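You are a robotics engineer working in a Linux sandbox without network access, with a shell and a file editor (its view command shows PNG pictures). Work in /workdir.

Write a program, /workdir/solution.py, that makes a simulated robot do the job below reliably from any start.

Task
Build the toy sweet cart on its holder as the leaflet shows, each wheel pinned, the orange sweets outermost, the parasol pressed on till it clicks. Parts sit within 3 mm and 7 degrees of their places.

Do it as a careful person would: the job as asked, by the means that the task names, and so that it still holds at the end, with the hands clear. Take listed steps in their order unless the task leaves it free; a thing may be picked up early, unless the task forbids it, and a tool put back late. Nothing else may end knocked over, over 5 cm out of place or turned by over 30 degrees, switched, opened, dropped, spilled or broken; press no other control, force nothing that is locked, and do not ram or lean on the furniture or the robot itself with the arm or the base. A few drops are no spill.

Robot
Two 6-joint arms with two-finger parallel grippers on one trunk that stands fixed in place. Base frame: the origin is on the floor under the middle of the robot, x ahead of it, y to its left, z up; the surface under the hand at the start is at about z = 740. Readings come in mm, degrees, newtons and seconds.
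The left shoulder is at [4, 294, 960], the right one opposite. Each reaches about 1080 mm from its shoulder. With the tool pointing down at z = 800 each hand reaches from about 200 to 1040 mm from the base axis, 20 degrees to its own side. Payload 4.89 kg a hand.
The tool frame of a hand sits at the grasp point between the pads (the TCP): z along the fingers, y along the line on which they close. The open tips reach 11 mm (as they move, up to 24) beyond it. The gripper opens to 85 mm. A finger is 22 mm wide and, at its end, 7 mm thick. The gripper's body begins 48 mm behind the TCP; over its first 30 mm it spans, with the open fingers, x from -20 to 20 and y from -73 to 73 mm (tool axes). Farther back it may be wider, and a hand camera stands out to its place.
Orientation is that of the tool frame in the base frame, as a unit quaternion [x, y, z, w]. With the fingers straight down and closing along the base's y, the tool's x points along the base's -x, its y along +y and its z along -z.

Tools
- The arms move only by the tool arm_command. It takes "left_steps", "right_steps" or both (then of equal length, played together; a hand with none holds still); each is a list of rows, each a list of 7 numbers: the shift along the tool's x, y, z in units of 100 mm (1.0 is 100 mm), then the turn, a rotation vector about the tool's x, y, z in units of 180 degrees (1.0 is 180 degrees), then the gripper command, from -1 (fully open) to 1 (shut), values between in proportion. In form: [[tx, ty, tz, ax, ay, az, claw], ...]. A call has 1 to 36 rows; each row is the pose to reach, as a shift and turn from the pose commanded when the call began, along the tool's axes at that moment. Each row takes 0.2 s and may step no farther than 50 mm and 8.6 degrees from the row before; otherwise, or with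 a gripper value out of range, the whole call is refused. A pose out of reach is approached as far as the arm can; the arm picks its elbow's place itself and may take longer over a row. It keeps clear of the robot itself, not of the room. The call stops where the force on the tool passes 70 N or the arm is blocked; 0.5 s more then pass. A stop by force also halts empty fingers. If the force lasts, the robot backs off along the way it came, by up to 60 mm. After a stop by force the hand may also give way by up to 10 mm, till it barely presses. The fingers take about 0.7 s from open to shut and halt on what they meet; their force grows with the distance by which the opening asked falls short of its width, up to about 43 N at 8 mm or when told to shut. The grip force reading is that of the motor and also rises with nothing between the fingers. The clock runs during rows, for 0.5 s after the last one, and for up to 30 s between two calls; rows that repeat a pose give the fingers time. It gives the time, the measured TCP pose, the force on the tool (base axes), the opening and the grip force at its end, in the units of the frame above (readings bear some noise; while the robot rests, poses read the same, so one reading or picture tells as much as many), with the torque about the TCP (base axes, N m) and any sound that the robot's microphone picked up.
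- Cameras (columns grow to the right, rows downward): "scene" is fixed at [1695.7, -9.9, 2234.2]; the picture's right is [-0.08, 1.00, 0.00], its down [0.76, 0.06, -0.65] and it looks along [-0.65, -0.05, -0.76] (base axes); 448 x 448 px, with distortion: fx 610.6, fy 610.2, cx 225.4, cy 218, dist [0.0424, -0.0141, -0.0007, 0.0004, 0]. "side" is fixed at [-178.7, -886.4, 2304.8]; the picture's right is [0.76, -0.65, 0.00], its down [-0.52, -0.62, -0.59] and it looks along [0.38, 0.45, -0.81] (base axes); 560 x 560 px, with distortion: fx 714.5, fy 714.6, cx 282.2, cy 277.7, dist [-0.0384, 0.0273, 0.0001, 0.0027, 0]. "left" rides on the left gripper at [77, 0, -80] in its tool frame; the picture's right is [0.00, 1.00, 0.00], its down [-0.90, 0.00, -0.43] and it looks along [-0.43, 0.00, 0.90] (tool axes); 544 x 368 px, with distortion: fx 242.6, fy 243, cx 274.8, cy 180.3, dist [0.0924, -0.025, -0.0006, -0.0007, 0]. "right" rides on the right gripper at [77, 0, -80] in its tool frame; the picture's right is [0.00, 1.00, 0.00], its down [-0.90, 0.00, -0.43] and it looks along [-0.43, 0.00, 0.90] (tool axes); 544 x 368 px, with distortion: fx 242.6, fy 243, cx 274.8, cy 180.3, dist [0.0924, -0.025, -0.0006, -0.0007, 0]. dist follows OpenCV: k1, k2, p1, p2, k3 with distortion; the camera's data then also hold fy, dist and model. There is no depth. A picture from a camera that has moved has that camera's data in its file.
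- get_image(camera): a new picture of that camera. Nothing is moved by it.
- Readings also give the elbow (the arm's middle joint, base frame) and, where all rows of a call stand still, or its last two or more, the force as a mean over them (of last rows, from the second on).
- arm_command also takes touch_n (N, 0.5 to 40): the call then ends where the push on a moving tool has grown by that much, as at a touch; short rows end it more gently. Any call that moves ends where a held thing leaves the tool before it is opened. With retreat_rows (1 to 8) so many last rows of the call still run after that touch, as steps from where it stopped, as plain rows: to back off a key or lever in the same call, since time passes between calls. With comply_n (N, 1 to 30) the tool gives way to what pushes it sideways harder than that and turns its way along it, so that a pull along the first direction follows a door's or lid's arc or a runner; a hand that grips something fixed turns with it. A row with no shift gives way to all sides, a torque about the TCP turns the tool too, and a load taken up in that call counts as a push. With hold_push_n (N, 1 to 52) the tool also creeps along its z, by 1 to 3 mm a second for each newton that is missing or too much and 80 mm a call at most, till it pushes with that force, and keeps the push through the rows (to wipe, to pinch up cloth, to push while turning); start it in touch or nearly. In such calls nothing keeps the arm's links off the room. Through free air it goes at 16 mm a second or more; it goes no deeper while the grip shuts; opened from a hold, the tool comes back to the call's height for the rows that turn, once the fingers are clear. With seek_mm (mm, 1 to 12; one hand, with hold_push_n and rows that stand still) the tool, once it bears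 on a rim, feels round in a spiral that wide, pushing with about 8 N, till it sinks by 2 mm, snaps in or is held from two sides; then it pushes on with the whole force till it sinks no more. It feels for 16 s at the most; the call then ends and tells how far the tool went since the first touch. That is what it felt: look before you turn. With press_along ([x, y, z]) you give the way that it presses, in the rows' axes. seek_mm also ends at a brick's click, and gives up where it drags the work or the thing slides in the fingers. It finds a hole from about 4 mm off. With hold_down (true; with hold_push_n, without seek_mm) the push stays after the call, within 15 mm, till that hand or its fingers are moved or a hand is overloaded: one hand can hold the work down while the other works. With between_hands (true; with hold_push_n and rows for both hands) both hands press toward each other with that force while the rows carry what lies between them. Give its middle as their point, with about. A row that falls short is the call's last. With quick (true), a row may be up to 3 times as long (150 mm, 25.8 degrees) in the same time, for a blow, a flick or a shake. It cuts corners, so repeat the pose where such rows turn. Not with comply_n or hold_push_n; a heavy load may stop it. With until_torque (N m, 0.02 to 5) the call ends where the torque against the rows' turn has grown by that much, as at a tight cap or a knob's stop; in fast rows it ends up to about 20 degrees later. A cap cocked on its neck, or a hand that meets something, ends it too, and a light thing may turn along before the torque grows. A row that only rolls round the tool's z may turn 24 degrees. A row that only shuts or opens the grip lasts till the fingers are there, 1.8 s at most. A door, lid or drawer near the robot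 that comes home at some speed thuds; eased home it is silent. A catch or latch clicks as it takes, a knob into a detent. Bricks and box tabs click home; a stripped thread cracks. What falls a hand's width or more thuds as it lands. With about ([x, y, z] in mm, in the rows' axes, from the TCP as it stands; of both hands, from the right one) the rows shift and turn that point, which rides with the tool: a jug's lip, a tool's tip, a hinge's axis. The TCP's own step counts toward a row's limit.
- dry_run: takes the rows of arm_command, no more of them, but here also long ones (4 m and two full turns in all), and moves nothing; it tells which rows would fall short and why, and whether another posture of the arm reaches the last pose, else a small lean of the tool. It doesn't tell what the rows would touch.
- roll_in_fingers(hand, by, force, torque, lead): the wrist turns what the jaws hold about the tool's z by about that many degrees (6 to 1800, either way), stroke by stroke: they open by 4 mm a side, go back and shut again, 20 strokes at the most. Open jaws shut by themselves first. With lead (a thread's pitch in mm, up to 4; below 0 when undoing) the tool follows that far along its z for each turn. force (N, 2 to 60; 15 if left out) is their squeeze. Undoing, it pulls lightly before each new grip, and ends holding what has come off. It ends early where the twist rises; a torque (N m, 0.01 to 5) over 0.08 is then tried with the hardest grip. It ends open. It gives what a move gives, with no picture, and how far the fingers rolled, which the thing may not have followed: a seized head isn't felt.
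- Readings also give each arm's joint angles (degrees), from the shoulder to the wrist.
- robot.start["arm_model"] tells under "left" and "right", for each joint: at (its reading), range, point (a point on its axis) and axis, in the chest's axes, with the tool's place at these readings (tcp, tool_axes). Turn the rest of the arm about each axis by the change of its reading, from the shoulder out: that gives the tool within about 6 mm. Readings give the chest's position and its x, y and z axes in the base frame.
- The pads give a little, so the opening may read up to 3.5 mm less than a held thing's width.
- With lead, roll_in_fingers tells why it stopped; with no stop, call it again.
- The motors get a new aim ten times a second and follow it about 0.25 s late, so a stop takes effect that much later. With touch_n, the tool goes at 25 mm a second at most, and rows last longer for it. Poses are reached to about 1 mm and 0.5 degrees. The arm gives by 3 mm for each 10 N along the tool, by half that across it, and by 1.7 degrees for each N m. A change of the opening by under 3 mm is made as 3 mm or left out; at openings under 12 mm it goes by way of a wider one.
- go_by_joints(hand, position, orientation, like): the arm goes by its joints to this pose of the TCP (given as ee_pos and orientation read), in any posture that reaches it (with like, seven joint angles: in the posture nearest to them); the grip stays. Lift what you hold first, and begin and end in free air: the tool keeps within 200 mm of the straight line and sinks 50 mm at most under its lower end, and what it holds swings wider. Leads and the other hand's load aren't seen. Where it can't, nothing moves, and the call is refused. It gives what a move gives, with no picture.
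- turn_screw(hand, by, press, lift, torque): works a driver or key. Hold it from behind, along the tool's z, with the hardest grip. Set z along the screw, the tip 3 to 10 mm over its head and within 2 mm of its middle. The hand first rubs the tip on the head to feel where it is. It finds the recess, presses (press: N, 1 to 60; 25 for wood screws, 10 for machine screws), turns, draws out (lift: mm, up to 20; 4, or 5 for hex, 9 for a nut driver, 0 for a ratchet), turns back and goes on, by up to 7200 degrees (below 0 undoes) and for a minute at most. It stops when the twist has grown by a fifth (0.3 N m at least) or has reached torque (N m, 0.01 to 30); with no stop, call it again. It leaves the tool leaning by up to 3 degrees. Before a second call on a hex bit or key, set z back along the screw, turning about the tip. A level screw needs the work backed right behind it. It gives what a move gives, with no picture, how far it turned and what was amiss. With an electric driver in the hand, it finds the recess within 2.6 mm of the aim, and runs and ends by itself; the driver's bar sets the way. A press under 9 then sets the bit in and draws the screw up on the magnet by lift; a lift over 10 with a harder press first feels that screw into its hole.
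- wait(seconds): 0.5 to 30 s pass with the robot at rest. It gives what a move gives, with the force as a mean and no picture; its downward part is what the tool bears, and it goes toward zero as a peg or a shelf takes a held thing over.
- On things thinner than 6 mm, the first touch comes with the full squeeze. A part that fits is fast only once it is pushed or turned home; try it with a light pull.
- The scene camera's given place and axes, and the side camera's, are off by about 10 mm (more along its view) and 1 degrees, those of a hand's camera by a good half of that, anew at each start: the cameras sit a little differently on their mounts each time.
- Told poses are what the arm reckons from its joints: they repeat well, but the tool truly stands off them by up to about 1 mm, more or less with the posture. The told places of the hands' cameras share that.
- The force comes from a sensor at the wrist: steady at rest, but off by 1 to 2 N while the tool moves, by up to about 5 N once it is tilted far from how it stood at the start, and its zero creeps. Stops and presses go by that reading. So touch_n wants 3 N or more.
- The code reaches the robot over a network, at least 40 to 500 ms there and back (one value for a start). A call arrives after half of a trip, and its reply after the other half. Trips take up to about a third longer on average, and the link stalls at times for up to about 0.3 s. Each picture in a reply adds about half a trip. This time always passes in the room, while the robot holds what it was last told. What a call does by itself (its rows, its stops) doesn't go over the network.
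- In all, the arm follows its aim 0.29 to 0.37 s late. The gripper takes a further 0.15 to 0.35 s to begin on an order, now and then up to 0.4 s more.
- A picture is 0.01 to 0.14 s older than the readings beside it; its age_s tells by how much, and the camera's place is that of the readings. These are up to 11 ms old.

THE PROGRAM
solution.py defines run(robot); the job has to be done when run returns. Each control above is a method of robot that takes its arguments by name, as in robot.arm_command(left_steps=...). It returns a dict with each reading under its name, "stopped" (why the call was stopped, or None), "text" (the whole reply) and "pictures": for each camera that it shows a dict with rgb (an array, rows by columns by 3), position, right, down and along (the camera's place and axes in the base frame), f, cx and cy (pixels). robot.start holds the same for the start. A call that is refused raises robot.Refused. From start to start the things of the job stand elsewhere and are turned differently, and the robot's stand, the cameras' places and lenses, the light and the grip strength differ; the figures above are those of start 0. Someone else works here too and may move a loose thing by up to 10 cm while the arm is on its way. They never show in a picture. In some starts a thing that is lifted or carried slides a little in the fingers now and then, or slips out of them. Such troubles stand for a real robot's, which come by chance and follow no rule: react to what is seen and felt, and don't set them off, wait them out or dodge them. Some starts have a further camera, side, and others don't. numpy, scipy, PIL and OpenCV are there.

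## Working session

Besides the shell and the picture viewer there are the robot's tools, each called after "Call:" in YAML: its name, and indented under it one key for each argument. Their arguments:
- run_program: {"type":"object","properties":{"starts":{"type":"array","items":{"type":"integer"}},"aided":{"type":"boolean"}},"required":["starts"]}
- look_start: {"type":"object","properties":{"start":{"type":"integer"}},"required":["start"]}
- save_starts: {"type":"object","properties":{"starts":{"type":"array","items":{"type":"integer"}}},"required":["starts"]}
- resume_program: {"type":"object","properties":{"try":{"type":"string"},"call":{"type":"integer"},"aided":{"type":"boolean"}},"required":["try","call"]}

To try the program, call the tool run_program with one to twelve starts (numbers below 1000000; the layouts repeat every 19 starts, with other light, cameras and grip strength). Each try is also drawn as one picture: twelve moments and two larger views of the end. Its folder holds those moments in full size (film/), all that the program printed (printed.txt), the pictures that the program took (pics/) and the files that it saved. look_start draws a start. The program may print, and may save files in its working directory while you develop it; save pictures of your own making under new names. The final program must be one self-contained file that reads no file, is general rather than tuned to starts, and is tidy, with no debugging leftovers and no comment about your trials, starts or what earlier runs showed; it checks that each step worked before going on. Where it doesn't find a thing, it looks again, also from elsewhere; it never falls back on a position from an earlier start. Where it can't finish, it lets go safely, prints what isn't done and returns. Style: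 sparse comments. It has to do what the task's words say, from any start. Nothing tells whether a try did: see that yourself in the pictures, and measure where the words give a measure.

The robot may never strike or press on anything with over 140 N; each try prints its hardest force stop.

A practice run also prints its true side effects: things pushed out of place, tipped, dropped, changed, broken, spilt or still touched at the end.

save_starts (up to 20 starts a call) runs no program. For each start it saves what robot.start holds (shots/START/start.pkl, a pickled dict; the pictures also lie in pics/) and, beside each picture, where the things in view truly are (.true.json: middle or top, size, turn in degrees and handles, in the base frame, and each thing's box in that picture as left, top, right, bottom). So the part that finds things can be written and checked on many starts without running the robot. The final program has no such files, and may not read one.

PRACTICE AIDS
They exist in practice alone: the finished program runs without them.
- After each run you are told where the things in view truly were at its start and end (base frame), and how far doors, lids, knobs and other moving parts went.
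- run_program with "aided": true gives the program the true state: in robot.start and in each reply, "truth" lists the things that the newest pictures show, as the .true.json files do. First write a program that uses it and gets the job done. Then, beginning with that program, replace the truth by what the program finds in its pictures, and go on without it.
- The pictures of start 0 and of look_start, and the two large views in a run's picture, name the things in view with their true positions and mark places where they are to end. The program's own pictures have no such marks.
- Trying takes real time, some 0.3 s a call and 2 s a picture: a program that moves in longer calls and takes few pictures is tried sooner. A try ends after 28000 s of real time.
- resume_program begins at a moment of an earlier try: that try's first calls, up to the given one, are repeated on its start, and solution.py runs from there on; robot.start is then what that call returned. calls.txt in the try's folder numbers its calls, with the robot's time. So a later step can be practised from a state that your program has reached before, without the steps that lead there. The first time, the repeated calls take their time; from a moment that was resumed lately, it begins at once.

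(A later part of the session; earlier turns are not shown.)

```bash
cd /workdir; cat src/f_plan.py
```

```text
# ---------------------------------------------------------------- grasps and seats

class Grasp:
    """A tool pose in the part's frame. Only a true grasp holds the part well enough to fit it.

    A skew grasp spans more than the part's width, and turns the part as the fingers shut.
    """

    def __init__(self, tool, width, cost, true, span=None, settled=None):
        self.tool, self.width, self.cost, self.true = tool, width, cost, true
        self.span = width if span is None else span
        self.load = inv(tool if settled is None else settled)


def over(x, low, lean, yaw, width):
    """The tool over a spot along x, with the pads' lowest corner this low."""
    edge = 11 * np.clip(lean / 40, -1, 1)
    height = low + (11 - abs(edge)) * abs(np.sin(np.radians(lean)))
    return shift(x, 0, height) @ turn(Z, yaw) @ turn(Y, lean) @ shift(-edge, 0, fingertip(width)) @ DOWNWARD


def grasps(rest, width, spots, low, leans, yaw=0, true=True, cost=0.0):
    return [Grasp(inv(rest) @ over(x, low, lean, yaw, width) @ turn(Z, roll), width, cost + abs(x - spots[0]) / 20, true)
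            for x, lean, roll in itertools.product(spots, leans, (0, 180))]


@cache
def makeshift_grasps(kind):
    """A wide spread of grasps that just serve to draw a part out of a tight place."""
    spots, lows, bank, faces = {
        PIN: ((-13, -4), (1.2, 1.6), 12, [(0, 12, 48, 1), (0, 12, 48, 1), (90, 30, 20, 4)]),
        SHORT: ((-21, 21), (3, 22), 0, [(0, 9, 50, 1), (0, 9, 50, 1), (90, 56, 15, 3)]),
        LONG: ((-67, 67), (3, 22), 0, [(0, 9, 35, 1)]),
        ORANGE: ((0, 0), (2, 11), 20, [(0, 30, 8, 1)]), WHITE: ((0, 0), (2, 11), 20, [(0, 30, 8, 1)]),
    }.get(kind, (0, 0, 0, []))
    rest, random, found = kind.rests[0].place, np.random.default_rng(0), []
    for face, width, most, cost in faces * ((150 if kind in (ORANGE, WHITE) else 1800) // max(len(faces), 1)):
        x = random.uniform(*spots) if face == 0 else kind.rests[0].middle[0] / 3
        skew, roll = random.uniform(-most, most), random.uniform(-bank, bank) * random.integers(2)
        lean = 66 * random.uniform() ** 0.6 * random.choice((-1, 1))
        settled = over(0, random.uniform(*lows), lean, face, width) @ turn(Z, roll + 180 * (lean < random.uniform(-40, 40)))
        settled = moved(settled, (x, 0, (width / 2 + 13) * abs(settled[2, 1])))
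        tool = shift(x) @ turn(Z, skew) @ shift(-x) @ settled
        between = apply(inv(tool) @ rest, kind.shape.skin(1.5))
        between = between[(np.abs(between[:, 0]) < 12) & (between[:, 2] < fingertip(width) + 1), 1]
        if len(between) > 30:
            tool, span = tool @ shift(y=(between.min() + between.max()) / 2), max(np.ptp(between), width)
            found.append(Grasp(inv(rest) @ tool, width, cost + abs(skew) / 15 + abs(roll) / 6, False, span,
                               inv(rest) @ settled))
    return found


def board_grasps(spots):
    return grasps(pose(), 9, spots, 15, (0, 20, -20, 40, -40, 55, -55))


def sweet_grasps():
    return (grasps(pose(), 30, (0,), 9, (0, 20, 40, 55, 65))
            + grasps(lying(15.1), 30, (-21,), 3, (-45,), cost=1))


EITHER_WAY = (0, 25, -25, 45, -45, 60, -60)
GRASPS = {
    WHEEL: grasps(lying(28), 56, (0,), 16, EITHER_WAY[:5]) + grasps(shift(z=11), 56, (0,), 2, (45,), cost=1),
    PIN: (grasps(lying(6), 12, (-12,), 1.5, (-45, -38, -52))
          + grasps(lying(6), 12, (-8,), 1.5, EITHER_WAY, true=False)),
    SHORT: (board_grasps((0, 16, -16)) + grasps(pose(), 56, (0,), 15, EITHER_WAY, 90, cost=2)
            + grasps(turn(Z, 90) @ SHORT.rests[1].place, 56, (26,), 1.5, (45,), cost=2)),
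    LONG: board_grasps((0, 25, -25, 45, -45, 62, -62)),
    ORANGE: sweet_grasps(), WHITE: sweet_grasps(),
    POLE: (grasps(pose(), 12, (0,), POLE_LENGTH - 24, (0, 20, 40))
           + grasps(lying(6), 12, (-POLE_LENGTH + 25,), 1.5, (-45,), cost=1)
           + grasps(lying(6), 12, (-POLE_LENGTH / 2,), 1.5, EITHER_WAY, true=False)),
    PARASOL: grasps(pose(), 15, (0,), 26, (0, 15))}


class Seat:
    """Where a part belongs on the chassis. It comes in along its own z, by this depth."""

    def __init__(self, kind, place, depth, play=1.0):
        self.kind, self.place, self.depth, self.play = kind, place, depth, play
        self.travel = depth + 4
        self.part = None


def leaflet_steps():
    corners = list(itertools.product((-1, 1), repeat=2))
    return [
        [Seat(WHEEL, shift(s * AXLE[0], side * 66.3, AXLE[1]) @ turn(Z, -90 * side) @ lying(0), 41, 2) for s, side in corners],
        [Seat(PIN, shift(s * AXLE[0], side * PIN_HOLE, AXLE[1] + 6), 13, 1.4) for s, side in corners],
        [Seat(SHORT, shift(s * 92, 0, DECK - 7) @ turn(Z, 90), 7) for s in (-1, 1)],
        [Seat(kind, shift(s * x, 0, DECK - 7), 7) for kind, x in ((WHITE, 30), (ORANGE, 64)) for s in (-1, 1)],
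        [Seat(LONG, shift(0, s * 37, DECK - 7), 7) for s in (-1, 1)],
        [Seat(POLE, shift(z=DECK - 7), 21)],
        [Seat(PARASOL, shift(z=175.5), 16, 1.5)]]


# ---------------------------------------------------------------- keeping clear

FAR = 32.0
TIGHT = 1.2
ARM_RADIUS = 60.0


def crowding(gaps):
    return (np.maximum(8 - gaps, 0) ** 2).sum() / 8


def along_chain(chain, count=5):
    t = np.linspace(0, 1, count)[:, None, None]
    return (chain[:-1] * (1 - t) + chain[1:] * t).reshape(-1, 3)


class Room:
    """The things that a hand has to keep clear of. A load is a Thing placed in the tool frame."""

    def __init__(self, things):
        points = np.vstack([apply(t.place, t.kind.skin) for t in things] + [np.zeros((1, 3))])
        self.points = np.ascontiguousarray(points.T, np.float32)
        self.tree = cKDTree(points, balanced_tree=False)
        self.middle = next((t.place[1, 3] for t in things if t.kind is CHASSIS), 0.0)

    def within(self, frame, low, high):
        """The points near a box in a frame, as three rows of coordinates in that frame."""
        back = inv(frame).astype(np.float32)
        points = back[:3, :3] @ self.points + back[:3, 3:]
        near = (points > np.float32(low - FAR)[:, None]) & (points < np.float32(high + FAR)[:, None])
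        return points[:, near[0] & near[1] & near[2]]

    def gaps(self, hand, tool, opening, load=None):
        """The room left round the fingers, round the rest of the arm and round the load."""
        links, up = gripper(round(opening)), tool[2, :3]
        heights = tool[2, 3] - TABLE + (links.corners @ (up[0], -abs(up[1]), up[2])).min(1)
        if heights.min() < 0.7 or not hand.reaches(tool):
            return np.zeros(3)
        near = self.within(tool, np.array([-57, -75, -150]), np.array([99, 75, 24]))
        links = np.minimum(links.distances(near), heights + 6) - links.margin
        arm = along_chain(hand.posture(tool)[1])
        arm = min(self.tree.query(arm, distance_upper_bound=ARM_RADIUS + FAR)[0].min(),
                  arm[:, 2].min() - TABLE, 780 - np.abs(arm[:, 1] - self.middle).max()) - ARM_RADIUS
        carried = FAR if load is None else self.gap_round(load.shape, tool @ load.place)
        return np.minimum([links[:3].min(), min(links[3:].min(), arm), carried], FAR)

    def gap_round(self, shape, place):
        near = self.within(place, shape.points.min(0), shape.points.max(0)).T
        lowest = apply(place, shape.points)[:, 2].min() - TABLE
        return min(shape.distance(near).min() if len(near) else FAR, lowest + 8)

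    def sweep(self, hand, tool, legs, opening, load=None):
        """The least gaps along some straight legs, or None if they are too tight."""
        least = self.gaps(hand, tool, opening, load)
        needed, gaps = np.array([TIGHT, TIGHT, min(TIGHT, least[2] - 0.4)]), least
        for leg in legs:
            left = norm(leg)
            while left > 0 and (least >= needed).all():
                step = min(left, max(gaps.min(), 4))
                tool, left = moved(tool, unit(leg) * step), left - step
                gaps = self.gaps(hand, tool, opening, load)
                least = np.minimum(least, gaps)
        return least if (least >= needed).all() else None

    def way_out(self, hand, tool, opening, load=None):
        """The cost and the legs of the best way from a pose up into free air, or None."""
        back = -tool[:3, 2]
        ways = [[65 * back], [30 * back], []]
        if load is not None:
            ways = [[], [65 * back]]
        ways += [[3 * Z, length * turn(Z, heading(back) + a)[:3, 0]]
                 for length in (35, 70, 110) for a in (0, 25, -25, 50, -50, 90, -90)]
        floor, best = crowding(self.gaps(hand, tool, opening, load)), None
        for k, legs in enumerate(ways):
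            if best is not None and best[0] < floor + 0.07 * k + 0.3:
                break
            legs = legs + [Z * max(TABLE + 150 - tool[2, 3] - sum(leg[2] for leg in legs), 20)]
            gaps = self.sweep(hand, tool, legs, opening, load)
            if gaps is not None and (best is None or crowding(gaps) + 0.07 * k < best[0]):
                best = crowding(gaps) + 0.07 * k, legs
        return best

    def route(self, hand, start, end, opening, load=None):
        """Poses from one free pose to another, straight or over the top; or None."""
        needed = 22
        for height, side_step in itertools.product((0, 930, 990, 1060, 1130), (False, True)):
            a, b = (moved(p, Z * max(height - p[2, 3], 0)) for p in (start, end))
            corners = [a, b]
            if side_step:
                corners.insert(1, shift(520, (a[1, 3] + b[1, 3]) / 2, max(a[2, 3], b[2, 3])) @ DOWNWARD)
            lines = [hand.line(p, q) for p, q in zip(corners, corners[1:])]
            if None in lines or any(self.gaps(hand, p, opening, load).min() < needed for p in [a] + sum(lines, [])):
                continue
            if all(p[2, 3] >= height or self.sweep(hand, p, [q[:3, 3] - p[:3, 3]], opening, load) is not None
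                   for p, q in ((start, a), (end, b))):
                rise, fall = (hand.line(p, q) if p[2, 3] != q[2, 3] else [] for p, q in ((start, a), (b, end)))
                if rise is not None and fall is not None:
                    return rise + sum(lines, []) + fall
        return None


# ---------------------------------------------------------------- planning a move

def cheapest(options, limit=np.inf, enough=3):
    """Options are pairs of a least cost and a function that returns (cost, result) or None."""
    best = None
    for floor, work_out in sorted(options, key=lambda option: option[0])[:30]:
        if floor >= limit - 0.4 or (enough <= 0 and floor >= limit - 2.5):
            break
        found = work_out()
        enough -= found is not None
        if found is not None and found[0] < limit:
            best, limit = found, found[0]
    return best


def upright(kind, place):
    """The same place, with a round part spun so that its x points up."""
    if kind.round and abs(place[2, 2]) < 0.95:
        return place @ turn(Z, heading(place[2, :2]))
    return place


class Stop:
    """A pose at which the hand takes or leaves a part, with its ways up, empty and loaded."""

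    def __init__(self, place, grasp, opening, rise, empty, loaded):
        self.place, self.grasp, self.opening = place, grasp, opening
        self.tool = place @ grasp.tool
        self.rise, self.empty, self.loaded = rise, empty, loaded


class Site:
    """The stops at one place of a part. It leaves by rise before it is free to go any way."""

    def __init__(self, kind, place, others, rise=np.zeros(3), seated=False):
        self.kind, self.place, self.rise, self.seated = kind, upright(kind, place), rise, seated
        self.room = Room(others)
        self.with_part = Room(others + [Thing(kind, place)])
        self.places = self.place @ np.array(kind.turns[:24 if seated else None])
        self.known, self.starts = {}, {}

    def options(self, hand, grasp):
        if (hand, grasp) not in self.starts:
            found = []
            tools = self.places @ grasp.tool
            tips = tools[:, 2, 3] + tools[:, 2, 2] * fingertip(grasp.width) - np.abs(tools[:, 2, :2]) @ (11, grasp.width / 2 + 9)
            for k in np.flatnonzero((tools[:, 2, 2] < -0.39) & (np.abs(tools[:, 2, 1]) < 0.55) & (tips > TABLE)):
                tool, lean = tools[k], np.degrees(np.arccos(min(-tools[k, 2, 2], 1)))
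                if not hand.reaches(tool):
                    continue
                strain = (lean / 60 + 3 * abs(tool[2, 1]) + max(-tool[2, 0], 0)
                          + 3 * ramp(hand.spare(tool), 20, 4))
                shut = self.room.gaps(hand, tool, grasp.width)
                for spare, extra in () if shut.min() < TIGHT else ((4, 0),) if self.seated else ((8, 0), (3.5, 1)):
                    opening = min(grasp.span + 2 * spare, WIDE)
                    gaps = np.minimum(self.room.gaps(hand, tool, opening), shut)
                    if gaps.min() >= TIGHT:
                        found.append((strain + extra + crowding(gaps), strain + extra, self.places[k], opening))
                    if gaps.min() >= 8:
                        break
            self.starts[hand, grasp] = found
        return self.starts[hand, grasp]

    def floor(self, hand, grasp):
        return min((option[0] for option in self.options(hand, grasp)), default=np.inf)

    def best(self, hand, grasp):
        def work_out(floor, strain, place, opening):
            tool, load = place @ grasp.tool, Thing(self.kind, grasp.load)
            if self.room.sweep(hand, tool, [self.rise], grasp.width) is None:
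                return None
            empty = self.with_part.way_out(hand, tool, opening)
            loaded = empty and self.room.way_out(hand, moved(tool, self.rise), grasp.width, load)
            if not loaded:
                return None
            return (max(floor, strain + empty[0]) + loaded[0] / 2,
                    Stop(place, grasp, opening, self.rise, empty[1], loaded[1]))

        if (hand, grasp) not in self.known:
            options = sorted(self.options(hand, grasp), key=lambda option: option[0])[:5]
            self.known[hand, grasp] = cheapest([(o[0], partial(work_out, *o)) for o in options], enough=1)
        return self.known[hand, grasp]


class Move:
    def __init__(self, hand, part, take, leave, seat=None):
        self.hand, self.part, self.take, self.leave, self.seat = hand, part, take, leave, seat


def without(things, *gone):
    return [t for t in things if t not in gone]


def site_of(part, things):
    others = without(things, part)
    if part.seat is not None:
        return Site(part.kind, part.place, others, part.place[:3, 2] * part.seat.travel)
    racked = any(overlap(part, t) > 0.01 for t in others if nested(t, part))
    return Site(part.kind, part.place, others, Z * 26.0 * racked)


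def in_the_way(part, seat, chassis):
    place = chassis.place @ seat.place
    return any(Room([part]).gap_round(seat.kind.shape, place @ shift(z=z)) < 6 for z in np.linspace(0, seat.travel, 4)
               if norm(part.centre - place[:3, 3]) < 200)


class Planner:
    """Plans moves among things that stand still. The first thing is the chassis."""

    def __init__(self, hands, things):
        self.hands, self.things, self.chassis = hands, things, things[0]
        self.goals = {}

    def goal(self, seat, part):
        """The site of a seat once the part is picked up; None while another is in the way."""
        place = self.chassis.place @ seat.place
        near = part if norm(part.centre - place[:3, 3]) < 220 else None
        if (seat, near) not in self.goals:
            others = without(self.things, near)
            blocked = any(in_the_way(t, seat, self.chassis) for t in others if t.kind in PARTS and t.seat is None)
            self.goals[seat, near] = None if blocked else Site(seat.kind, place, others, place[:3, 2] * seat.travel, True)
        return self.goals[seat, near]

    def effort(self, part, site, hand, grasp):
        across = max(hand.side * (self.chassis.place[1, 3] - site.place[1, 3]), 0)
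        return grasp.cost + 1.5 * part.failures.count((hand, grasp)) + across / 150

    def direct(self, part, seats, limit=np.inf, site=None):
        """The cost and the move that takes a part to one of the seats; or None."""
        def work_out(hand, grasp, seat, cost):
            take = site.best(hand, grasp)
            leave = take and self.goal(seat, part).best(hand, grasp)
            return leave and (cost + take[0] + leave[0], Move(hand, part, take[1], leave[1], seat))

        site, options = site or site_of(part, self.things), []
        for hand, grasp, seat in itertools.product(self.hands, GRASPS[part.kind], seats):
            cost = self.effort(part, site, hand, grasp)
            goal = grasp.true and seat.kind is part.kind and cost + site.floor(hand, grasp) < limit and self.goal(seat, part)
            if goal:
                cost += norm(site.place[:2, 3] - goal.place[:2, 3]) / 400
                options.append((cost + site.floor(hand, grasp) + goal.floor(hand, grasp),
                                partial(work_out, hand, grasp, seat, cost)))
        return cheapest(options, limit)

    def takes(self, part):
        """For each hand the cost and the stop of the best way to take a part, the cheapest first."""
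        def work_out(hand, grasp, cost):
            take = site.best(hand, grasp)
            return take and (cost + take[0], hand, take[1])

        def best(hand, choice):
            costs = [(grasp, self.effort(part, site, hand, grasp)) for grasp in choice]
            return cheapest([(cost + site.floor(hand, grasp), partial(work_out, hand, grasp, cost)) for grasp, cost in costs])

        site = site_of(part, self.things)
        found = [best(hand, GRASPS[part.kind]) for hand in self.hands]
        if not any(take and take[0] < 6 for take in found):
            found += [best(hand, makeshift_grasps(part.kind)) for hand in self.hands]
        return sorted(filter(None, found), key=lambda take: take[0])

    def free_spots(self, part):
        """Spots on the table, off the chassis and clear of other things, the handiest first."""
        grid = np.stack(np.meshgrid(np.arange(-180, 200, 20), np.arange(-480, 481, 20)), -1).reshape(-1, 2)
        grid = grid[np.abs(grid).max(1) > 150 + part.shape.radius] + self.chassis.place[:2, 3]
        clear = cKDTree(Room(without(self.things, part)).points[:2].T).query(grid)[0] - part.shape.radius
        worth = np.minimum(clear, 70) - 0.1 * norm(grid - part.centre[:2], axis=1) - 1000 * (clear < 12)
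        worth -= 0.15 * np.abs(grid[:, 1] - self.chassis.place[1, 3]) + 0.3 * np.maximum(440 - grid[:, 0], 0)
        while worth.max() > -500:
            spot = grid[worth.argmax()]
            worth[norm(grid - spot, axis=1) < 90] = -1000
            yield spot

    def aside(self, part, seats=(), takes=None):
        """The cost and the move that sets a part down where it is easy to take to one of the seats."""
        best, others = None, without(self.things, part)
        for k, spot in enumerate(itertools.islice(self.free_spots(part), 8)):
            takes = self.takes(part) if takes is None else takes
            if not takes or (best is not None and best[0] < takes[0][0] + 5 + 2 * k + 7 * bool(seats)):
                break
            rest = part.kind.rests[0]
            for yaw in range(0, rest.period or 1, 45):
                site = Site(part.kind, shift(*spot, TABLE) @ turn(Z, yaw) @ rest.place, others)
                leaves = [(cost + leave[0], Move(hand, part, take, leave[1])) for cost, hand, take in takes
                          for leave in [site.best(hand, take.grasp)] if leave]
                if leaves:
                    cost, move = min(leaves, key=lambda leave: leave[0])
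                    limit = np.inf if best is None else best[0]
                    onward = self.direct(part, seats, limit - cost, site) if seats else (0,)
                    if onward and cost + onward[0] < limit:
                        best = cost + onward[0], move
        return best

    def next_move(self, seats):
        """The best move toward filling one of the seats: straight there, or making way for that."""
        parts = [t for t in self.things if t.seat is None and any(seat.kind is t.kind for seat in seats)]
        best = None
        for part in sorted(parts, key=lambda t: norm(t.centre - self.chassis.centre))[::-1]:
            best = self.direct(part, seats, best[0] if best else np.inf) or best
        for part in parts if best is None or best[0] > 15 else ():
            found = self.aside(part, seats)
            if found and (best is None or found[0] < best[0] + 3 - 4 * part.asides):
                best = found
                break
        return best[1] if best else self.clearing_move(parts, seats)

    def clearing_move(self, parts, seats):
        spots = [t.centre for t in parts] + [apply(self.chassis.place, seat.place[:3, 3]) for seat in seats]
        loose = [t for t in self.things if t.kind in PARTS and t.seat is None and t.asides < 3]
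        away = {t: min(norm(t.centre - spot) + 999 * np.array_equal(t.centre, spot) for spot in spots) - t.shape.radius
                for t in loose}
        for blocker in sorted((t for t in loose if away[t] < 150), key=away.get):
            found = self.aside(blocker)
            if found:
                return found[1]
        return None

    def early_move(self, steps):
        """A move for a part that is in the way of a wheel, or that would be shut in by its turn."""
        moves = []
        for part in self.things:
            if part.kind not in PARTS or part.seat or part.asides or norm(part.centre - self.chassis.centre) > 230:
                continue
            k = next(k for k, seats in enumerate(steps) if any(seat.kind is part.kind for seat in seats))
            earlier = [seat for seats in steps[:k + 1] for seat in seats if seat.part is None]
            gone = {seat.kind for seats in steps[:k] for seat in seats}
            later = Planner(self.hands, [t for t in self.things if t.seat or t.kind not in gone]
                            + [Thing(seat.kind, self.chassis.place @ seat.place) for seat in earlier]).takes(part)
            blocks = any(in_the_way(part, seat, self.chassis) for seat in earlier if seat.kind is WHEEL)
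            if blocks or not later or later[0][0] > 4:
                now = self.takes(part)
                if now and (blocks or not later or later[0][0] > now[0][0] + 1.5):
                    moves.append((now[0][0], part, [seat for seat in steps[k] if seat.part is None]))
        for _, part, seats in sorted(moves, key=lambda move: move[0]):
            found = self.aside(part, seats) or self.aside(part)
            if found:
                return found[1]
        return None
```

```bash
cd /workdir; cat src/g_job.py
```

```text
# ---------------------------------------------------------------- the job

CHASSIS_VIEWS = ((90, 78, 230), (0, 50, 260), (-60, 42, 250), (-90, 80, 230), (-120, 42, 250), (-160, 64, 240))
POKES = ((0, 0), (1, 0), (-1, 0), (2, 0), (-2, 0), (0, 1), (0, -1), (3, 0), (-3, 0), (1, 1), (-1, -1), (1, -1), (-1, 1))


def standing_spreads(thing, sideways, yaw):
    spins = thing.kind.round and abs(thing.place[2, 2]) > 0.95
    return sideways, sideways, 0.5, 0.3, 0.3, 0.01 if spins else yaw


def split(legs, length):
    """The legs up to a length along them, and the rest."""
    near, far = [], []
    for leg in legs:
        share = np.clip(length / max(norm(leg), 1e-6), 0, 1)
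        near += [leg * share] * int(share > 0)
        far += [leg * (1 - share)] * int(share < 1)
        length -= norm(leg)
    return near, far


class Job:
    def __init__(self, robot):
        self.hands = [Hand(robot, name) for name in ("left", "right")]
        self.steps = leaflet_steps()
        self.things = []
        self.parked = set()
        self.troubles = 0

    @property
    def chassis(self):
        return self.things[0]

    def room(self, hand):
        return Room(without(self.things, hand.held))

    # ---- moving

    def go(self, hand, tool, onward=()):
        """Travels through free air, with the other hand out of the way."""
        for other in without(self.hands, hand):
            self.park(other)
        self.parked.discard(hand)
        self.travel(hand, tool, onward)

    def park(self, hand):
        if hand not in self.parked:
            self.travel(hand, shift(350, 580 * hand.side, 1090) @ DOWNWARD)
            self.parked.add(hand)

    def travel(self, hand, tool, onward=()):
        if len(self.things) < 2:
            poses = hand.line(hand.aim, tool)
        else:
            self.back_out(hand)
            poses = self.room(hand).route(hand, hand.aim, tool, hand.opening, hand.load)
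        if poses is None:
            hand.barred += onward
            raise Trouble("no free way")
        if onward:
            hand.rehearse(poses + list(onward))
        if hand.follow(poses):
            raise Trouble("the arm was stopped on its way")

    def back_out(self, hand):
        if hand.tool[2, 3] < TABLE + 140:
            way = self.room(hand).way_out(hand, hand.aim, hand.opening, hand.load)
            self.walk(hand, way[1] if way else [-30 * hand.tool[:3, 2], 60 * Z], guard=None if way else 15)

    def walk(self, hand, legs, end=None, guard=None, pace=20.0):
        """Straight legs; given an end pose, the legs that lead up from it, walked backward."""
        if end is None:
            corners = [moved(hand.aim, offset) for offset in np.cumsum(legs, axis=0)]
        else:
            corners = [moved(end, sum(legs[:k], np.zeros(3))) for k in range(len(legs))][::-1]
        if hand.move(*corners, pace=pace, **({"touch_n": guard} if guard else {})):
            raise Trouble("the hand was stopped")

    # ---- looking

    def look(self, hand, target, distance, azimuth, elevation):
        """A list with the view from there, or an empty one if the hand can't get there."""
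        tool = view_pose(np.asarray(target, float), distance, azimuth, elevation)
        if not hand.reaches(tool) or (len(self.things) > 1 and self.room(hand).gaps(hand, tool, WIDE).min() < 24):
            return []
        hand.set_opening(WIDE)
        try:
            self.go(hand, tool)
        except Trouble:
            return []
        return [hand.picture()]

    def survey(self):
        views = []
        for hand in self.hands:
            own = self.look(hand, (640, 30 * hand.side, 790), 380, 0, 76)
            for x, y in itertools.product((540, 760), (0, 200, -200)):
                self.things = self.things or list(filter(None, [find_chassis(own[-1:])]))
                own += [] if self.things else self.look(hand, (x, y, 790), 380, 0, 76)
            if not self.things:
                raise Trouble("the chassis is not to be seen")
            views += self.look_over_table(hand, 0)
            for tilt in (0, 8):
                for azimuth, elevation, distance in () if hand.calibrated else CHASSIS_VIEWS:
                    own += self.look(hand, self.chassis.place[:3, 3] + 50 * Z, distance + 3 * tilt,
                                     azimuth * hand.side + 2 * tilt, min(elevation + tilt, 80))
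                if hand.calibrated or calibrate(hand, own[-7:], self.chassis):
                    break
            else:
                raise Trouble(f"the {hand.name} camera's views don't agree")
            log("cal", hand.dbg, self.chassis.place[:3, 3])  #dbg
            views += own + self.look_over_table(hand, 1)
        for view in views:
            view.mask_fingers()
        self.chassis.place = max((self.chassis.place @ turn(Z, flip) for flip in (0, 180)),
                                 key=lambda place: Fit(CHASSIS.shape, place, own, [0.3] * 6, (2,)).score)
        self.find(FIXTURES + PARTS, views)
        for kind in FIXTURES + PARTS:
            log(kind.name, [(round(t.score, 2), t.centre.round(1)) for t in self.things if t.kind is kind])  #dbg

    def look_over_table(self, hand, crosswise):
        if crosswise:
            sights = [((650, y * hand.side, TABLE), 350, -90 * hand.side, 76) for y in (110, 310, 510)]
        else:
            sights = [((x, 320 * hand.side, TABLE), d, 0, 76) for x, d in ((860, 390), (650, 320), (420, 320))]
        return [view for sight in sights for view in self.look(hand, *sight)]

    def missing(self, kind):
        return kind.count - sum(t.kind is kind for t in self.things)

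    def find(self, kinds, views):
        for kind in kinds:
            if self.missing(kind) and views:
                self.things += search(kind, views, self.things, self.missing(kind))

    def look_round(self, target, count=3, distance=210, subject=None):
        """Views of a spot from several sides, none of them hidden by other things than the subject."""
        views = []
        near = [t for t in without(self.things, subject) if norm(t.centre - target) < t.shape.radius + 150
                and not (subject is self.chassis and t.seat)]
        for hand in sorted(self.hands, key=lambda h: h in self.parked):
            sights = []
            for azimuth, elevation in itertools.product(range(0, 360, 30), (75, 58, 42, 30)):
                tool = view_pose(target, distance, azimuth, elevation)
                eye = (tool @ MOUNT)[:3, 3]
                hidden = np.mean([any((t.shape.entry(apply(inv(t.place), eye), apply(inv(t.place), [target + d])) < 0.97).any()
                                      for t in near) for d in (0, 9 * X, -9 * X, 9 * Y, -9 * Y)])
                if hidden < 0.7 and hand.reaches(tool):
                    sights.append((unit(eye - target), tool, hidden, azimuth, elevation))
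            while sights and len(views) < count:
                def worth(sight):
                    apart = min((angle_between(sight[0], v.pose[:3, 3] - target) for v in views), default=0)
                    return min(apart, 55) - 60 * sight[2] + sight[4] / 5 - angle_of(inv(hand.tool) @ sight[1]) / 8
                best = max(range(len(sights)), key=lambda k: worth(sights[k]))
                views += self.look(hand, target, distance, *sights.pop(best)[3:])
        return views

    def doubted(self, view, spot, reach=200):
        """Loose things near a spot that the view should show where they are thought to be, but doesn't."""
        found = []
        for thing in self.things[1:]:
            others = without(self.things, thing)
            if (thing.seat is None and thing is not view.hand.held and thing.kind not in (LEAFLET, BOTTLE, PAINT_BOX)
                    and norm((thing.centre - spot)[:2]) < reach and view.share_seen(thing.shape, thing.place, others) > 0.6):
                fit = Fit(thing.shape, thing.place, [view], standing_spreads(thing, 1.5, 2), (3, 2), others=others)
                if fit.seen > 25 and fit.score < 0.25:
                    log("doubt", thing.kind.name, thing.centre, fit.score, fit.seen)  #dbg
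                    found.append(thing)
        return found

    def find_again(self, thing, spot=None):
        """Looks for a thing round where it was last, then ever farther."""
        spot = np.r_[(thing.centre if spot is None else spot)[:2], TABLE + 15]
        self.things = without(self.things, thing)
        views = []
        for count, distance in ((3, 230), (4, 300)):
            views += self.look_round(spot, count, distance)
            if self.claim(thing, views):
                return
        self.find_anywhere(thing, views)

    def find_anywhere(self, thing, views=()):
        views = list(views)
        for hand in self.hands:
            views += self.look_over_table(hand, 0) + self.look_over_table(hand, 1)
        for attempt in range(3):
            if self.claim(thing, views):
                return
            for x, y in ((-90, 0), (90, 0), (0, -90), (0, 90)) if attempt < 2 else ():
                views += self.look_round(apply(self.chassis.place, (x * (1 + attempt), y * (1 + 2 * attempt), 10)), 3, 240)

    def claim(self, thing, views):
        found = search(thing.kind, views, self.things, 1) if views else []
        for new in found:
            log("found", thing.kind.name, new.centre, new.score)  #dbg
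            thing.place = new.place
            self.things.append(thing)
        return bool(found)

    def sight_chassis(self, view):
        """The chassis as this view sees it, free of the arm's own error."""
        fit = Fit(CHASSIS.shape, self.chassis.place, [view], (1, 1, 0.8, 0.2, 0.2, 0.25), (3, 2, 1.5),
                  frame=pose(view.tool[:3, 3]), others=self.things[1:])
        log("chassis", fit.change, round(fit.score, 2), fit.seen)  #dbg
        return fit.place if fit.score > 0.4 else self.chassis.place

    def sight_load(self, hand, view):
        """Finds how the part sits in the fingers now. Along the line of sight that can't be seen."""
        part, place = hand.held, view.tool @ hand.gripped
        pads = (view.tool @ shift(z=fingertip(hand.opening) - 8))[:3, 3]
        ray = unit(pads - view.pose[:3, 3])
        frame = pose(pads, np.c_[np.cross(view.tool[:3, 1], ray), view.tool[:3, 1], ray])
        loose = 2 if part.kind in (ORANGE, WHITE) else 0.6
        fit = Fit(part.shape, place, [view], (0.6, 0.6, 0.15, loose, 0.7, loose), (3, 2, 1.5), frame)
        log("load", fit.change, round(fit.score, 2), fit.seen)  #dbg
        slid = Fit(part.shape, place, [view], (6, 0.7, 0.15, loose, 6, loose), (12, 8, 5, 3, 2, 1.5), frame)
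        log("slid", slid.change, round(slid.score, 2), slid.seen)  #dbg
        if slid.score > max(fit.score + 0.15, 0.45) and max(abs(slid.change[0]) / 2, abs(slid.change[4]) / 4) > 1:
            fit = slid
            hand.gripped = inv(view.tool) @ fit.place
            print("SLID", part.kind.name, fit.change)  #dbg
        part.place = fit.place
        hand.load.place = inv(view.tool) @ fit.place

    def check_hold(self, hand):
        if not hand.holds():
            raise Trouble("it isn't in the fingers")

    def in_seat(self, part, view):
        """How well a view agrees with the part sitting in its seat."""
        place = self.sight_chassis(view) @ inv(self.chassis.place) @ part.place
        fit = Fit(part.shape, place, [view], (0.6, 0.6, 0.8, 1.5, 1.5, 0.3), (2, 1.5), place, without(self.things, part))
        log("seated", part.kind.name, fit.change, round(fit.score, 2), fit.seen)  #dbg
        return fit.score if fit.seen > 14 else 0

    def confirm(self, part, views):
        """Makes sure that a part is in its seat; if it isn't, finds where it is."""
        if any(self.in_seat(part, view) > 0.42 for view in views):
            return
        views = self.look_round(part.centre, 3, 190, subject=part)
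        if any(self.in_seat(part, view) > 0.36 for view in views):
            return
        fit = Fit(part.shape, part.place, views, (4, 4, 8, 8, 8, 4), (9, 6, 4, 3, 2, 1.5), part.place, without(self.things, part))
        log("astray", fit.change, round(fit.score, 2), fit.seen)  #dbg
        if fit.score > 0.4 and norm(fit.change[:3]) < 2.2 and norm(fit.change[3:5]) < 5:
            return
        print(f"The {part.kind.name} isn't in its seat.")
        part.seat.part = None
        if fit.score > 0.4:
            part.place = fit.place
        else:
            part.seat = None
            self.find_again(part)

    # ---- handling

    def take(self, move):
        """Picks a part up. False if things no longer stand as planned."""
        hand, part, stop = move.hand, move.part, move.take
        near, far = split(stop.empty, 62)
        hand.set_opening(stop.opening)
        self.go(hand, moved(stop.tool, sum(stop.empty)), [stop.tool])
        top = moved(move.leave.tool, move.leave.rise + sum(move.leave.loaded))
        hand.rehearse((hand.line(hand.aim, top) or [top]) + [move.leave.tool])
        self.walk(hand, far, moved(stop.tool, sum(near)), pace=35)
        view = hand.picture()
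        fit = Fit(part.shape, part.place, [view], standing_spreads(part, 2.5, 5), (5, 3, 2, 1.5), others=without(self.things, part))
        log("take", fit.change, round(fit.score, 2), fit.seen)  #dbg
        changed = without(self.doubted(view, part.centre), part) + [part] * int(fit.seen > 12 and fit.score < 0.3)
        for thing in changed:
            self.find_again(thing)
        if changed:
            return False
        change = fit.place @ inv(part.place) if fit.seen > 12 else pose()
        part.place = change @ part.place
        if norm(fit.change[:3]) > 4:
            return False
        tool = change @ stop.tool
        self.walk(hand, near, tool, guard=7, pace=10)
        hand.grip(stop.grasp.width - SQUEEZE)
        error = inv(hand.tool) @ tool
        hand.held, hand.grasp = part, stop.grasp
        hand.gripped = shift(error[0, 3], 0, error[2, 3]) @ stop.grasp.load
        hand.load = Thing(part.kind, hand.gripped)
        log("grip", hand.opening, hand.squeeze, untwist(error), hand.force)  #dbg
        self.check_hold(hand)
        part.seat = None
        self.walk(hand, [stop.rise] + stop.loaded)
        self.check_hold(hand)
        return True

    def bring(self, hand, stop, short):
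        """Carries the load to where its way in begins, or this much short of that."""
        near, far = split(stop.loaded, short)
        self.go(hand, moved(stop.tool, stop.rise + sum(stop.loaded)))
        self.check_hold(hand)
        self.walk(hand, far, moved(stop.tool, stop.rise + sum(near, np.zeros(3))), pace=30)
        self.check_hold(hand)
        self.sight_load(hand, hand.picture())
        return near

    def let_go(self, hand, stop):
        hand.grip(max(stop.opening, stop.grasp.width + 8))
        hand.held.place = stop.place
        hand.held, hand.load = None, None
        self.walk(hand, split(stop.empty, 62)[0], pace=15)

    def set_down(self, hand, stop):
        part = hand.held
        near = self.bring(hand, stop, 30)
        tool = stop.place @ inv(hand.load.place)
        if angle_of(inv(tool) @ stop.tool) > 8 or not stop.grasp.true:
            tool = stop.tool
        if not hand.move(*(moved(tool, sum(near[:k], 6 * Z)) for k in reversed(range(len(near)))), touch_n=5):
            hand.move(moved(tool, -2 * Z), pace=1.5, touch_n=3)
        self.let_go(hand, stop)
        part.asides += 1
        fit = Fit(part.shape, part.place, [hand.picture()], standing_spreads(part, 6, 15), (8, 5, 3, 2, 1.5),
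                  others=without(self.things, part))
        log("down", fit.change, round(fit.score, 2), fit.seen)  #dbg
        if fit.score > 0.45:
            part.place = fit.place
        else:
            self.find_again(part)

    def line_up(self, hand, seat, spin):
        """Steers the load over its seat by sight. Returns the tool pose that has it home."""
        for _ in range(3):
            view = hand.picture()
            self.sight_load(hand, view)
            goal, place = self.sight_chassis(view) @ seat.place @ spin, hand.held.place
            if seat.kind.round:
                goal = pose(goal[:3, 3], (swing(place[:3, 2], goal[:3, 2]) @ place)[:3, :3])
            home = goal @ inv(hand.load.place)
            error = untwist(inv(place) @ goal @ shift(z=seat.travel))
            log("line", error)  #dbg
            if norm(error[:3]) < 2.5 and norm(error[3:]) < 2:
                break
            hand.move(moved(home, goal[:3, 2] * seat.travel), pace=5, touch_n=5)
        return home

    def insert(self, hand, seat, home):
        """Feels for the way in, mostly along the line of sight, and pushes the part home."""
        up, free = (self.chassis.place @ seat.place)[:3, 2], hand.force
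        across = unit(np.cross(up, hand.held.centre - (hand.tool @ MOUNT)[:3, 3]))
        offset = np.zeros(3)

        def left():
            return (hand.tool[:3, 3] - home[:3, 3]) @ up

        for a, b in POKES:
            above = [moved(home, offset + up * (seat.travel - 1))] * bool(a or b)
            offset = seat.play * (a * np.cross(across, up) + b * across)
            above += [moved(home, offset + up * (seat.travel - 1))] * 2
            if hand.move(*above, pace=5, touch_n=12) and a == b == 0:
                continue
            stopped = hand.move(moved(home, offset - up * 3), pace=2.5, touch_n=5)
            log("poke", a, b, stopped, round(left(), 2), hand.force - free, untwist(inv(home) @ hand.tool))  #dbg
            self.check_hold(hand)
            if left() < seat.depth - 3.5:
                break
        for force in (8, 12, 12) if left() < seat.depth - 3.5 else ():
            if left() > 2:
                side = hand.force - free
                offset += 0.15 * (side - up * (side @ up))
                stopped = hand.move(moved(home, offset + up * (left() + 1)), moved(home, offset - up * 4), pace=2.5, touch_n=force)
                log("push", force, stopped, round(left(), 2), hand.force - free, untwist(inv(home) @ hand.tool))  #dbg
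        if left() > 3.2 and seat.kind is not PARASOL:
            hand.move(moved(home, offset + up * (seat.travel + 4)), pace=5)
            raise Trouble("it doesn't go in")

    def press_on(self, hand, home):
        for force in (20, 30, 40):
            if not hand.clicked:
                hand.move(moved(home, -15 * Z), pace=2, touch_n=force)
                log("press", hand.clicked, hand.force, untwist(inv(home) @ hand.tool))  #dbg
        if not hand.clicked:
            hand.move(moved(home, 30 * Z), pace=5)
            raise Trouble("it didn't click")

    def mount(self, hand, stop, seat):
        part = hand.held
        near = self.bring(hand, stop, 15)
        self.walk(hand, near, moved(stop.place @ inv(hand.load.place), stop.rise), guard=6, pace=5)
        home = self.line_up(hand, seat, inv(self.chassis.place @ seat.place) @ stop.place)
        hand.clicked = False
        self.insert(hand, seat, home)
        if seat.kind is PARASOL:
            self.press_on(hand, home)
        part.seat, seat.part = seat, part
        self.let_go(hand, stop)
        self.confirm(part, [hand.picture()])

    def recover(self, move):
        """Sets down what is still held, and looks where the part is now."""
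        hand, part = move.hand, move.part
        if hand.holds():
            self.back_out(hand)
            found = Planner(self.hands, self.things).aside(part, takes=[(0, hand, move.take)])
            self.set_down(hand, found[1].leave if found else move.take)
        elif hand.held is not None:
            part.place = hand.tool @ hand.load.place
            hand.held, hand.load = None, None
            hand.grip(move.take.opening)
            self.find_again(part)

    def carry_out(self, move):
        log("MOVE", move.part.kind.name, move.hand.name, "seat" if move.seat else "aside",  #dbg
            (move.part.centre - self.chassis.place[:3, 3]).round(), move.leave.place[:3, 3] - self.chassis.place[:3, 3],  #dbg
            round(angle_between(move.take.tool[:3, 2], -Z)), round(angle_between(move.leave.tool[:3, 2], -Z)))  #dbg
        try:
            if self.take(move):
                if move.seat:
                    self.mount(move.hand, move.leave, move.seat)
                else:
                    self.set_down(move.hand, move.leave)
                return
        except Trouble as trouble:
            print(f"The {move.part.kind.name}: {trouble}.")
            move.part.failures.append((move.hand, move.take.grasp))
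            self.recover(move)
        self.troubles += 1
        if self.troubles > 20:
            raise Trouble("too many things went wrong")

    def review(self):
        """Looks the cart over from several sides."""
        views = self.look_round(self.chassis.place[:3, 3] + 90 * Z, 4, 270, subject=self.chassis)
        for seat in sum(self.steps, []):
            if seat.part is not None:
                self.confirm(seat.part, views)

    def open_seats(self):
        """The empty seats of the first step that isn't done."""
        return next(filter(None, ([seat for seat in seats if seat.part is None] for seats in self.steps)), [])

    def build(self):
        self.survey()
        while move := Planner(self.hands, self.things).early_move(self.steps):
            self.carry_out(move)
        while seats := self.open_seats():
            for kind in {seat.kind for seat in seats}:
                if self.missing(kind):
                    self.find_anywhere(Thing(kind, pose()))
            move = Planner(self.hands, self.things).next_move(seats)
            if move is None:
                raise Trouble(f"no way to fit a {seats[0].kind.name}")
            self.carry_out(move)
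            if not self.open_seats():
                self.review()


def run(robot):
    job = Job(robot)
    try:
        job.build()
    except Trouble as trouble:
        print(f"Stopped: {trouble}")
    for hand in job.hands:
        job.park(hand)
    for seat in sum(job.steps, []):
        if seat.part is None:
            print(f"Not done: the {seat.kind.name} at {seat.place[:2, 3].round()} on the cart.")
```

```bash
cd /workdir; ls runs/010_start21 runs/010_start21/film; cat runs/010_start23/printed.txt; cat runs/010_start22/printed.txt; cat runs/010_start26/printed.txt; cat dev/draw.py dev/t_plan.py dev/replay.py
```

```text
runs/010_start21:
calls.txt
film
film.png
log.txt
pics
printed.txt
rec.pkl
snap.pkl
solution.py

runs/010_start21/film:
00_0s.png
01_37s.png
02_62s.png
03_117s.png
04_169s.png
05_211s.png
06_299s.png
07_375s.png
08_518s.png
09_718s.png
10_799s.png
11_914s.png
220 The pin: it isn't in the fingers.
525 Stopped: no way to fit a pole
526 Not done: the pole at [0. 0.] on the cart.
526 Not done: the parasol at [0. 0.] on the cart.
real 1289 cpu 87
85 SLID pin [-3.23 -0.55 -0.02  0.06  1.57  0.16]
165 SLID wheel [ 0.61 -0.01  0.05  0.03  7.08  0.15]
349 The short board: it doesn't go in.
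400 The short board: it doesn't go in.
518 The long board: no free way.
518 The long board: no free way.
518 The long board: no free way.
518 The long board: no free way.
518 The long board: no free way.
518 The long board: no free way.
518 The long board: no free way.
518 The long board: no free way.
518 The long board: no free way.
518 The long board: no free way.
518 The long board: no free way.
518 The long board: no free way.
518 The long board: no free way.
518 The long board: no free way.
518 The long board: no free way.
518 The long board: no free way.
518 The long board: no free way.
518 The long board: no free way.
518 The long board: no free way.
518 Stopped: too many things went wrong
518 Traceback (most recent call last):
  File "solution.py", line 1861, in run
    try: _run(_Proxy(robot))
         ~~~~^^^^^^^^^^^^^^^
  File "solution.py", line 1824, in run
    job.park(hand)
    ~~~~~~~~^^^^^^
  File "solution.py", line 1412, in park
    self.travel(hand, shift(350, 580 * hand.side, 1090) @ DOWNWARD)
    ~~~~~~~~~~~^^^^^^^^^^^^^^^^^^^^^^^^^^^^^^^^^^^^^^^^^^^^^^^^^^^^
  File "solution.py", line 1423, in travel
    raise Trouble("no free way")
<run_path>.Trouble: no free way

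real 1314 cpu 102
89 The pin: it isn't in the fingers.
105 The pin: it isn't in the fingers.
122 The pin: the hand was stopped.
138 The pin: it isn't in the fingers.
520 The long board: the hand was stopped.
real 1480 cpu 119
def picture_of(view,sc=1):
    im=np.clip(view.rgb*62,0,255).astype(np.uint8); im[~view.free]//=2
    return cv2.resize(im,None,fx=sc,fy=sc,interpolation=cv2.INTER_CUBIC)
def draw(view,things,sc=1,im=None,col=(0,255,255),others=None):
    if im is None: im=picture_of(view,sc)
    for t in things:
        oth=[o for o in (things if others is None else others) if o is not t]
        e=view.edges(t.shape,t.place,1,view.hiders(t.shape,t.place,oth),spacing=3/sc)
        if e is None: continue
        uv=((view.pixels(apply(inv(view.pose),e[0]))+.5)*sc).astype(int)
        im[uv[:,1],uv[:,0]]=col
    return im
def crop(view,things,centre,half,size=300,others=None):
    q=apply(inv(view.pose),centre); c=view.pixels(q[None])[0]; w=half/q[2]*view.f; sc=size/2/w
    A=np.array([[sc,0,size/2-c[0]*sc],[0,sc,size/2-c[1]*sc]]); im=cv2.warpAffine(picture_of(view),A,(size,size),flags=cv2.INTER_CUBIC)
    for t in things:
        oth=[o for o in (things if others is None else others) if o is not t]
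        e=view.edges(t.shape,t.place,1,view.hiders(t.shape,t.place,oth),spacing=5/sc)
        if e is None: continue
        for p in view.pixels(apply(inv(view.pose),e[0]))@A[:,:2].T+A[:,2]:
            if (p>0).all() and (p<size-1).all(): im[int(p[1]+.5),int(p[0]+.5)]=(0,255,255)
    return im
def label(im,text):
    cv2.putText(im,str(text),(4,16),cv2.FONT_HERSHEY_SIMPLEX,.5,(255,255,0),1); return im
def sheet(ims,cols,out='v/a.png'):
    ims=list(ims); ims+=[np.zeros_like(ims[0])]*(-len(ims)%cols)
    cv2.imwrite(out,np.vstack([np.hstack(ims[i:i+cols]) for i in range(0,len(ims),cols)])[...,::-1])
exec(open('/workdir/dev/env.py').read())
def rehearse(hands,W,verbose=False):
    cart=W[0]; out=[]; steps=leaflet_steps()
    def do(m,tag=''):
        p=m.part; others=without(W,p); R=Room(others)
        g=[R.gaps(m.hand,st.tool,st.opening)[:2].min() for st in (m.take,m.leave)]
        load=Thing(p.kind,inv(m.take.grasp.tool))
        r=R.route(m.hand,moved(m.take.tool,m.take.rise+sum(m.take.loaded)),moved(m.leave.tool,m.leave.rise+sum(m.leave.loaded)),m.take.grasp.width,load)
        out.append('%s%s%s%s:%d/%d'%(tag if m.seat or tag else '~',p.kind.name[:2] if p.kind is not WHITE else 'ws',m.hand.name[0].upper(),'' if r else 'NOROUTE',g[0],angle_between(m.take.tool[:3,2],-Z)))
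        p.place=m.leave.place
        if m.seat: p.seat,m.seat.part=m.seat,p
        else: p.asides+=1
    while (m:=Planner(hands,W).early_move(steps)): do(m,'^')
    for seats in steps:
        while (free:=[q for q in seats if q.part is None]):
            m=Planner(hands,W).next_move(free)
            if m: do(m)
            else:
                q=free[0]; p=[p for p in W if p.kind is q.kind and p.seat is None][0]
                out.append('\n  FAIL %s %s %d'%(p.kind.name,tuple((p.centre-cart.place[:3,3])[:2].astype(int).tolist()),heading(p.place[:3,2 if p.kind.round else 0])))
                p.seat,q.part,p.place=q,p,cart.place@q.place
    return out
if __name__=='__main__':
  for s in eval(sys.argv[1]):
    r=Fake(start_of(s)); hands=[Hand(r,k) for k in('left','right')]; t0=time.time()
    print(s,' '.join(rehearse(hands,world_of(s))),round(time.time()-t0),flush=True)
import sys,os,pickle,cv2
run_=sys.argv[1]; os.chdir('/workdir')
src=open(f'runs/{run_}/solution.py').read().split('import pickle as _pk')[0]+open('dev/record.py').read()
S,R=pickle.load(open(f'runs/{run_}/rec.pkl','rb'))
def un(r): return dict(r,pictures={k:dict(p,rgb=cv2.imdecode(p['rgb'],1)) for k,p in r['pictures'].items()})
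class Rb:
    class Refused(Exception): pass
    start=un(S); i=0
    def __getattr__(s,name):
        def call(**k):
            n,kk,r=R[Rb.i]; Rb.i+=1; assert n==name,(Rb.i,n,name); return un(r)
        return call
os.makedirs(f'/tmp/rp/{run_}',exist_ok=True); os.chdir(f'/tmp/rp/{run_}')
g={}; exec(src,g); g['run'](Rb()); os.system(f'cp snap.pkl /workdir/runs/{run_}/')
```

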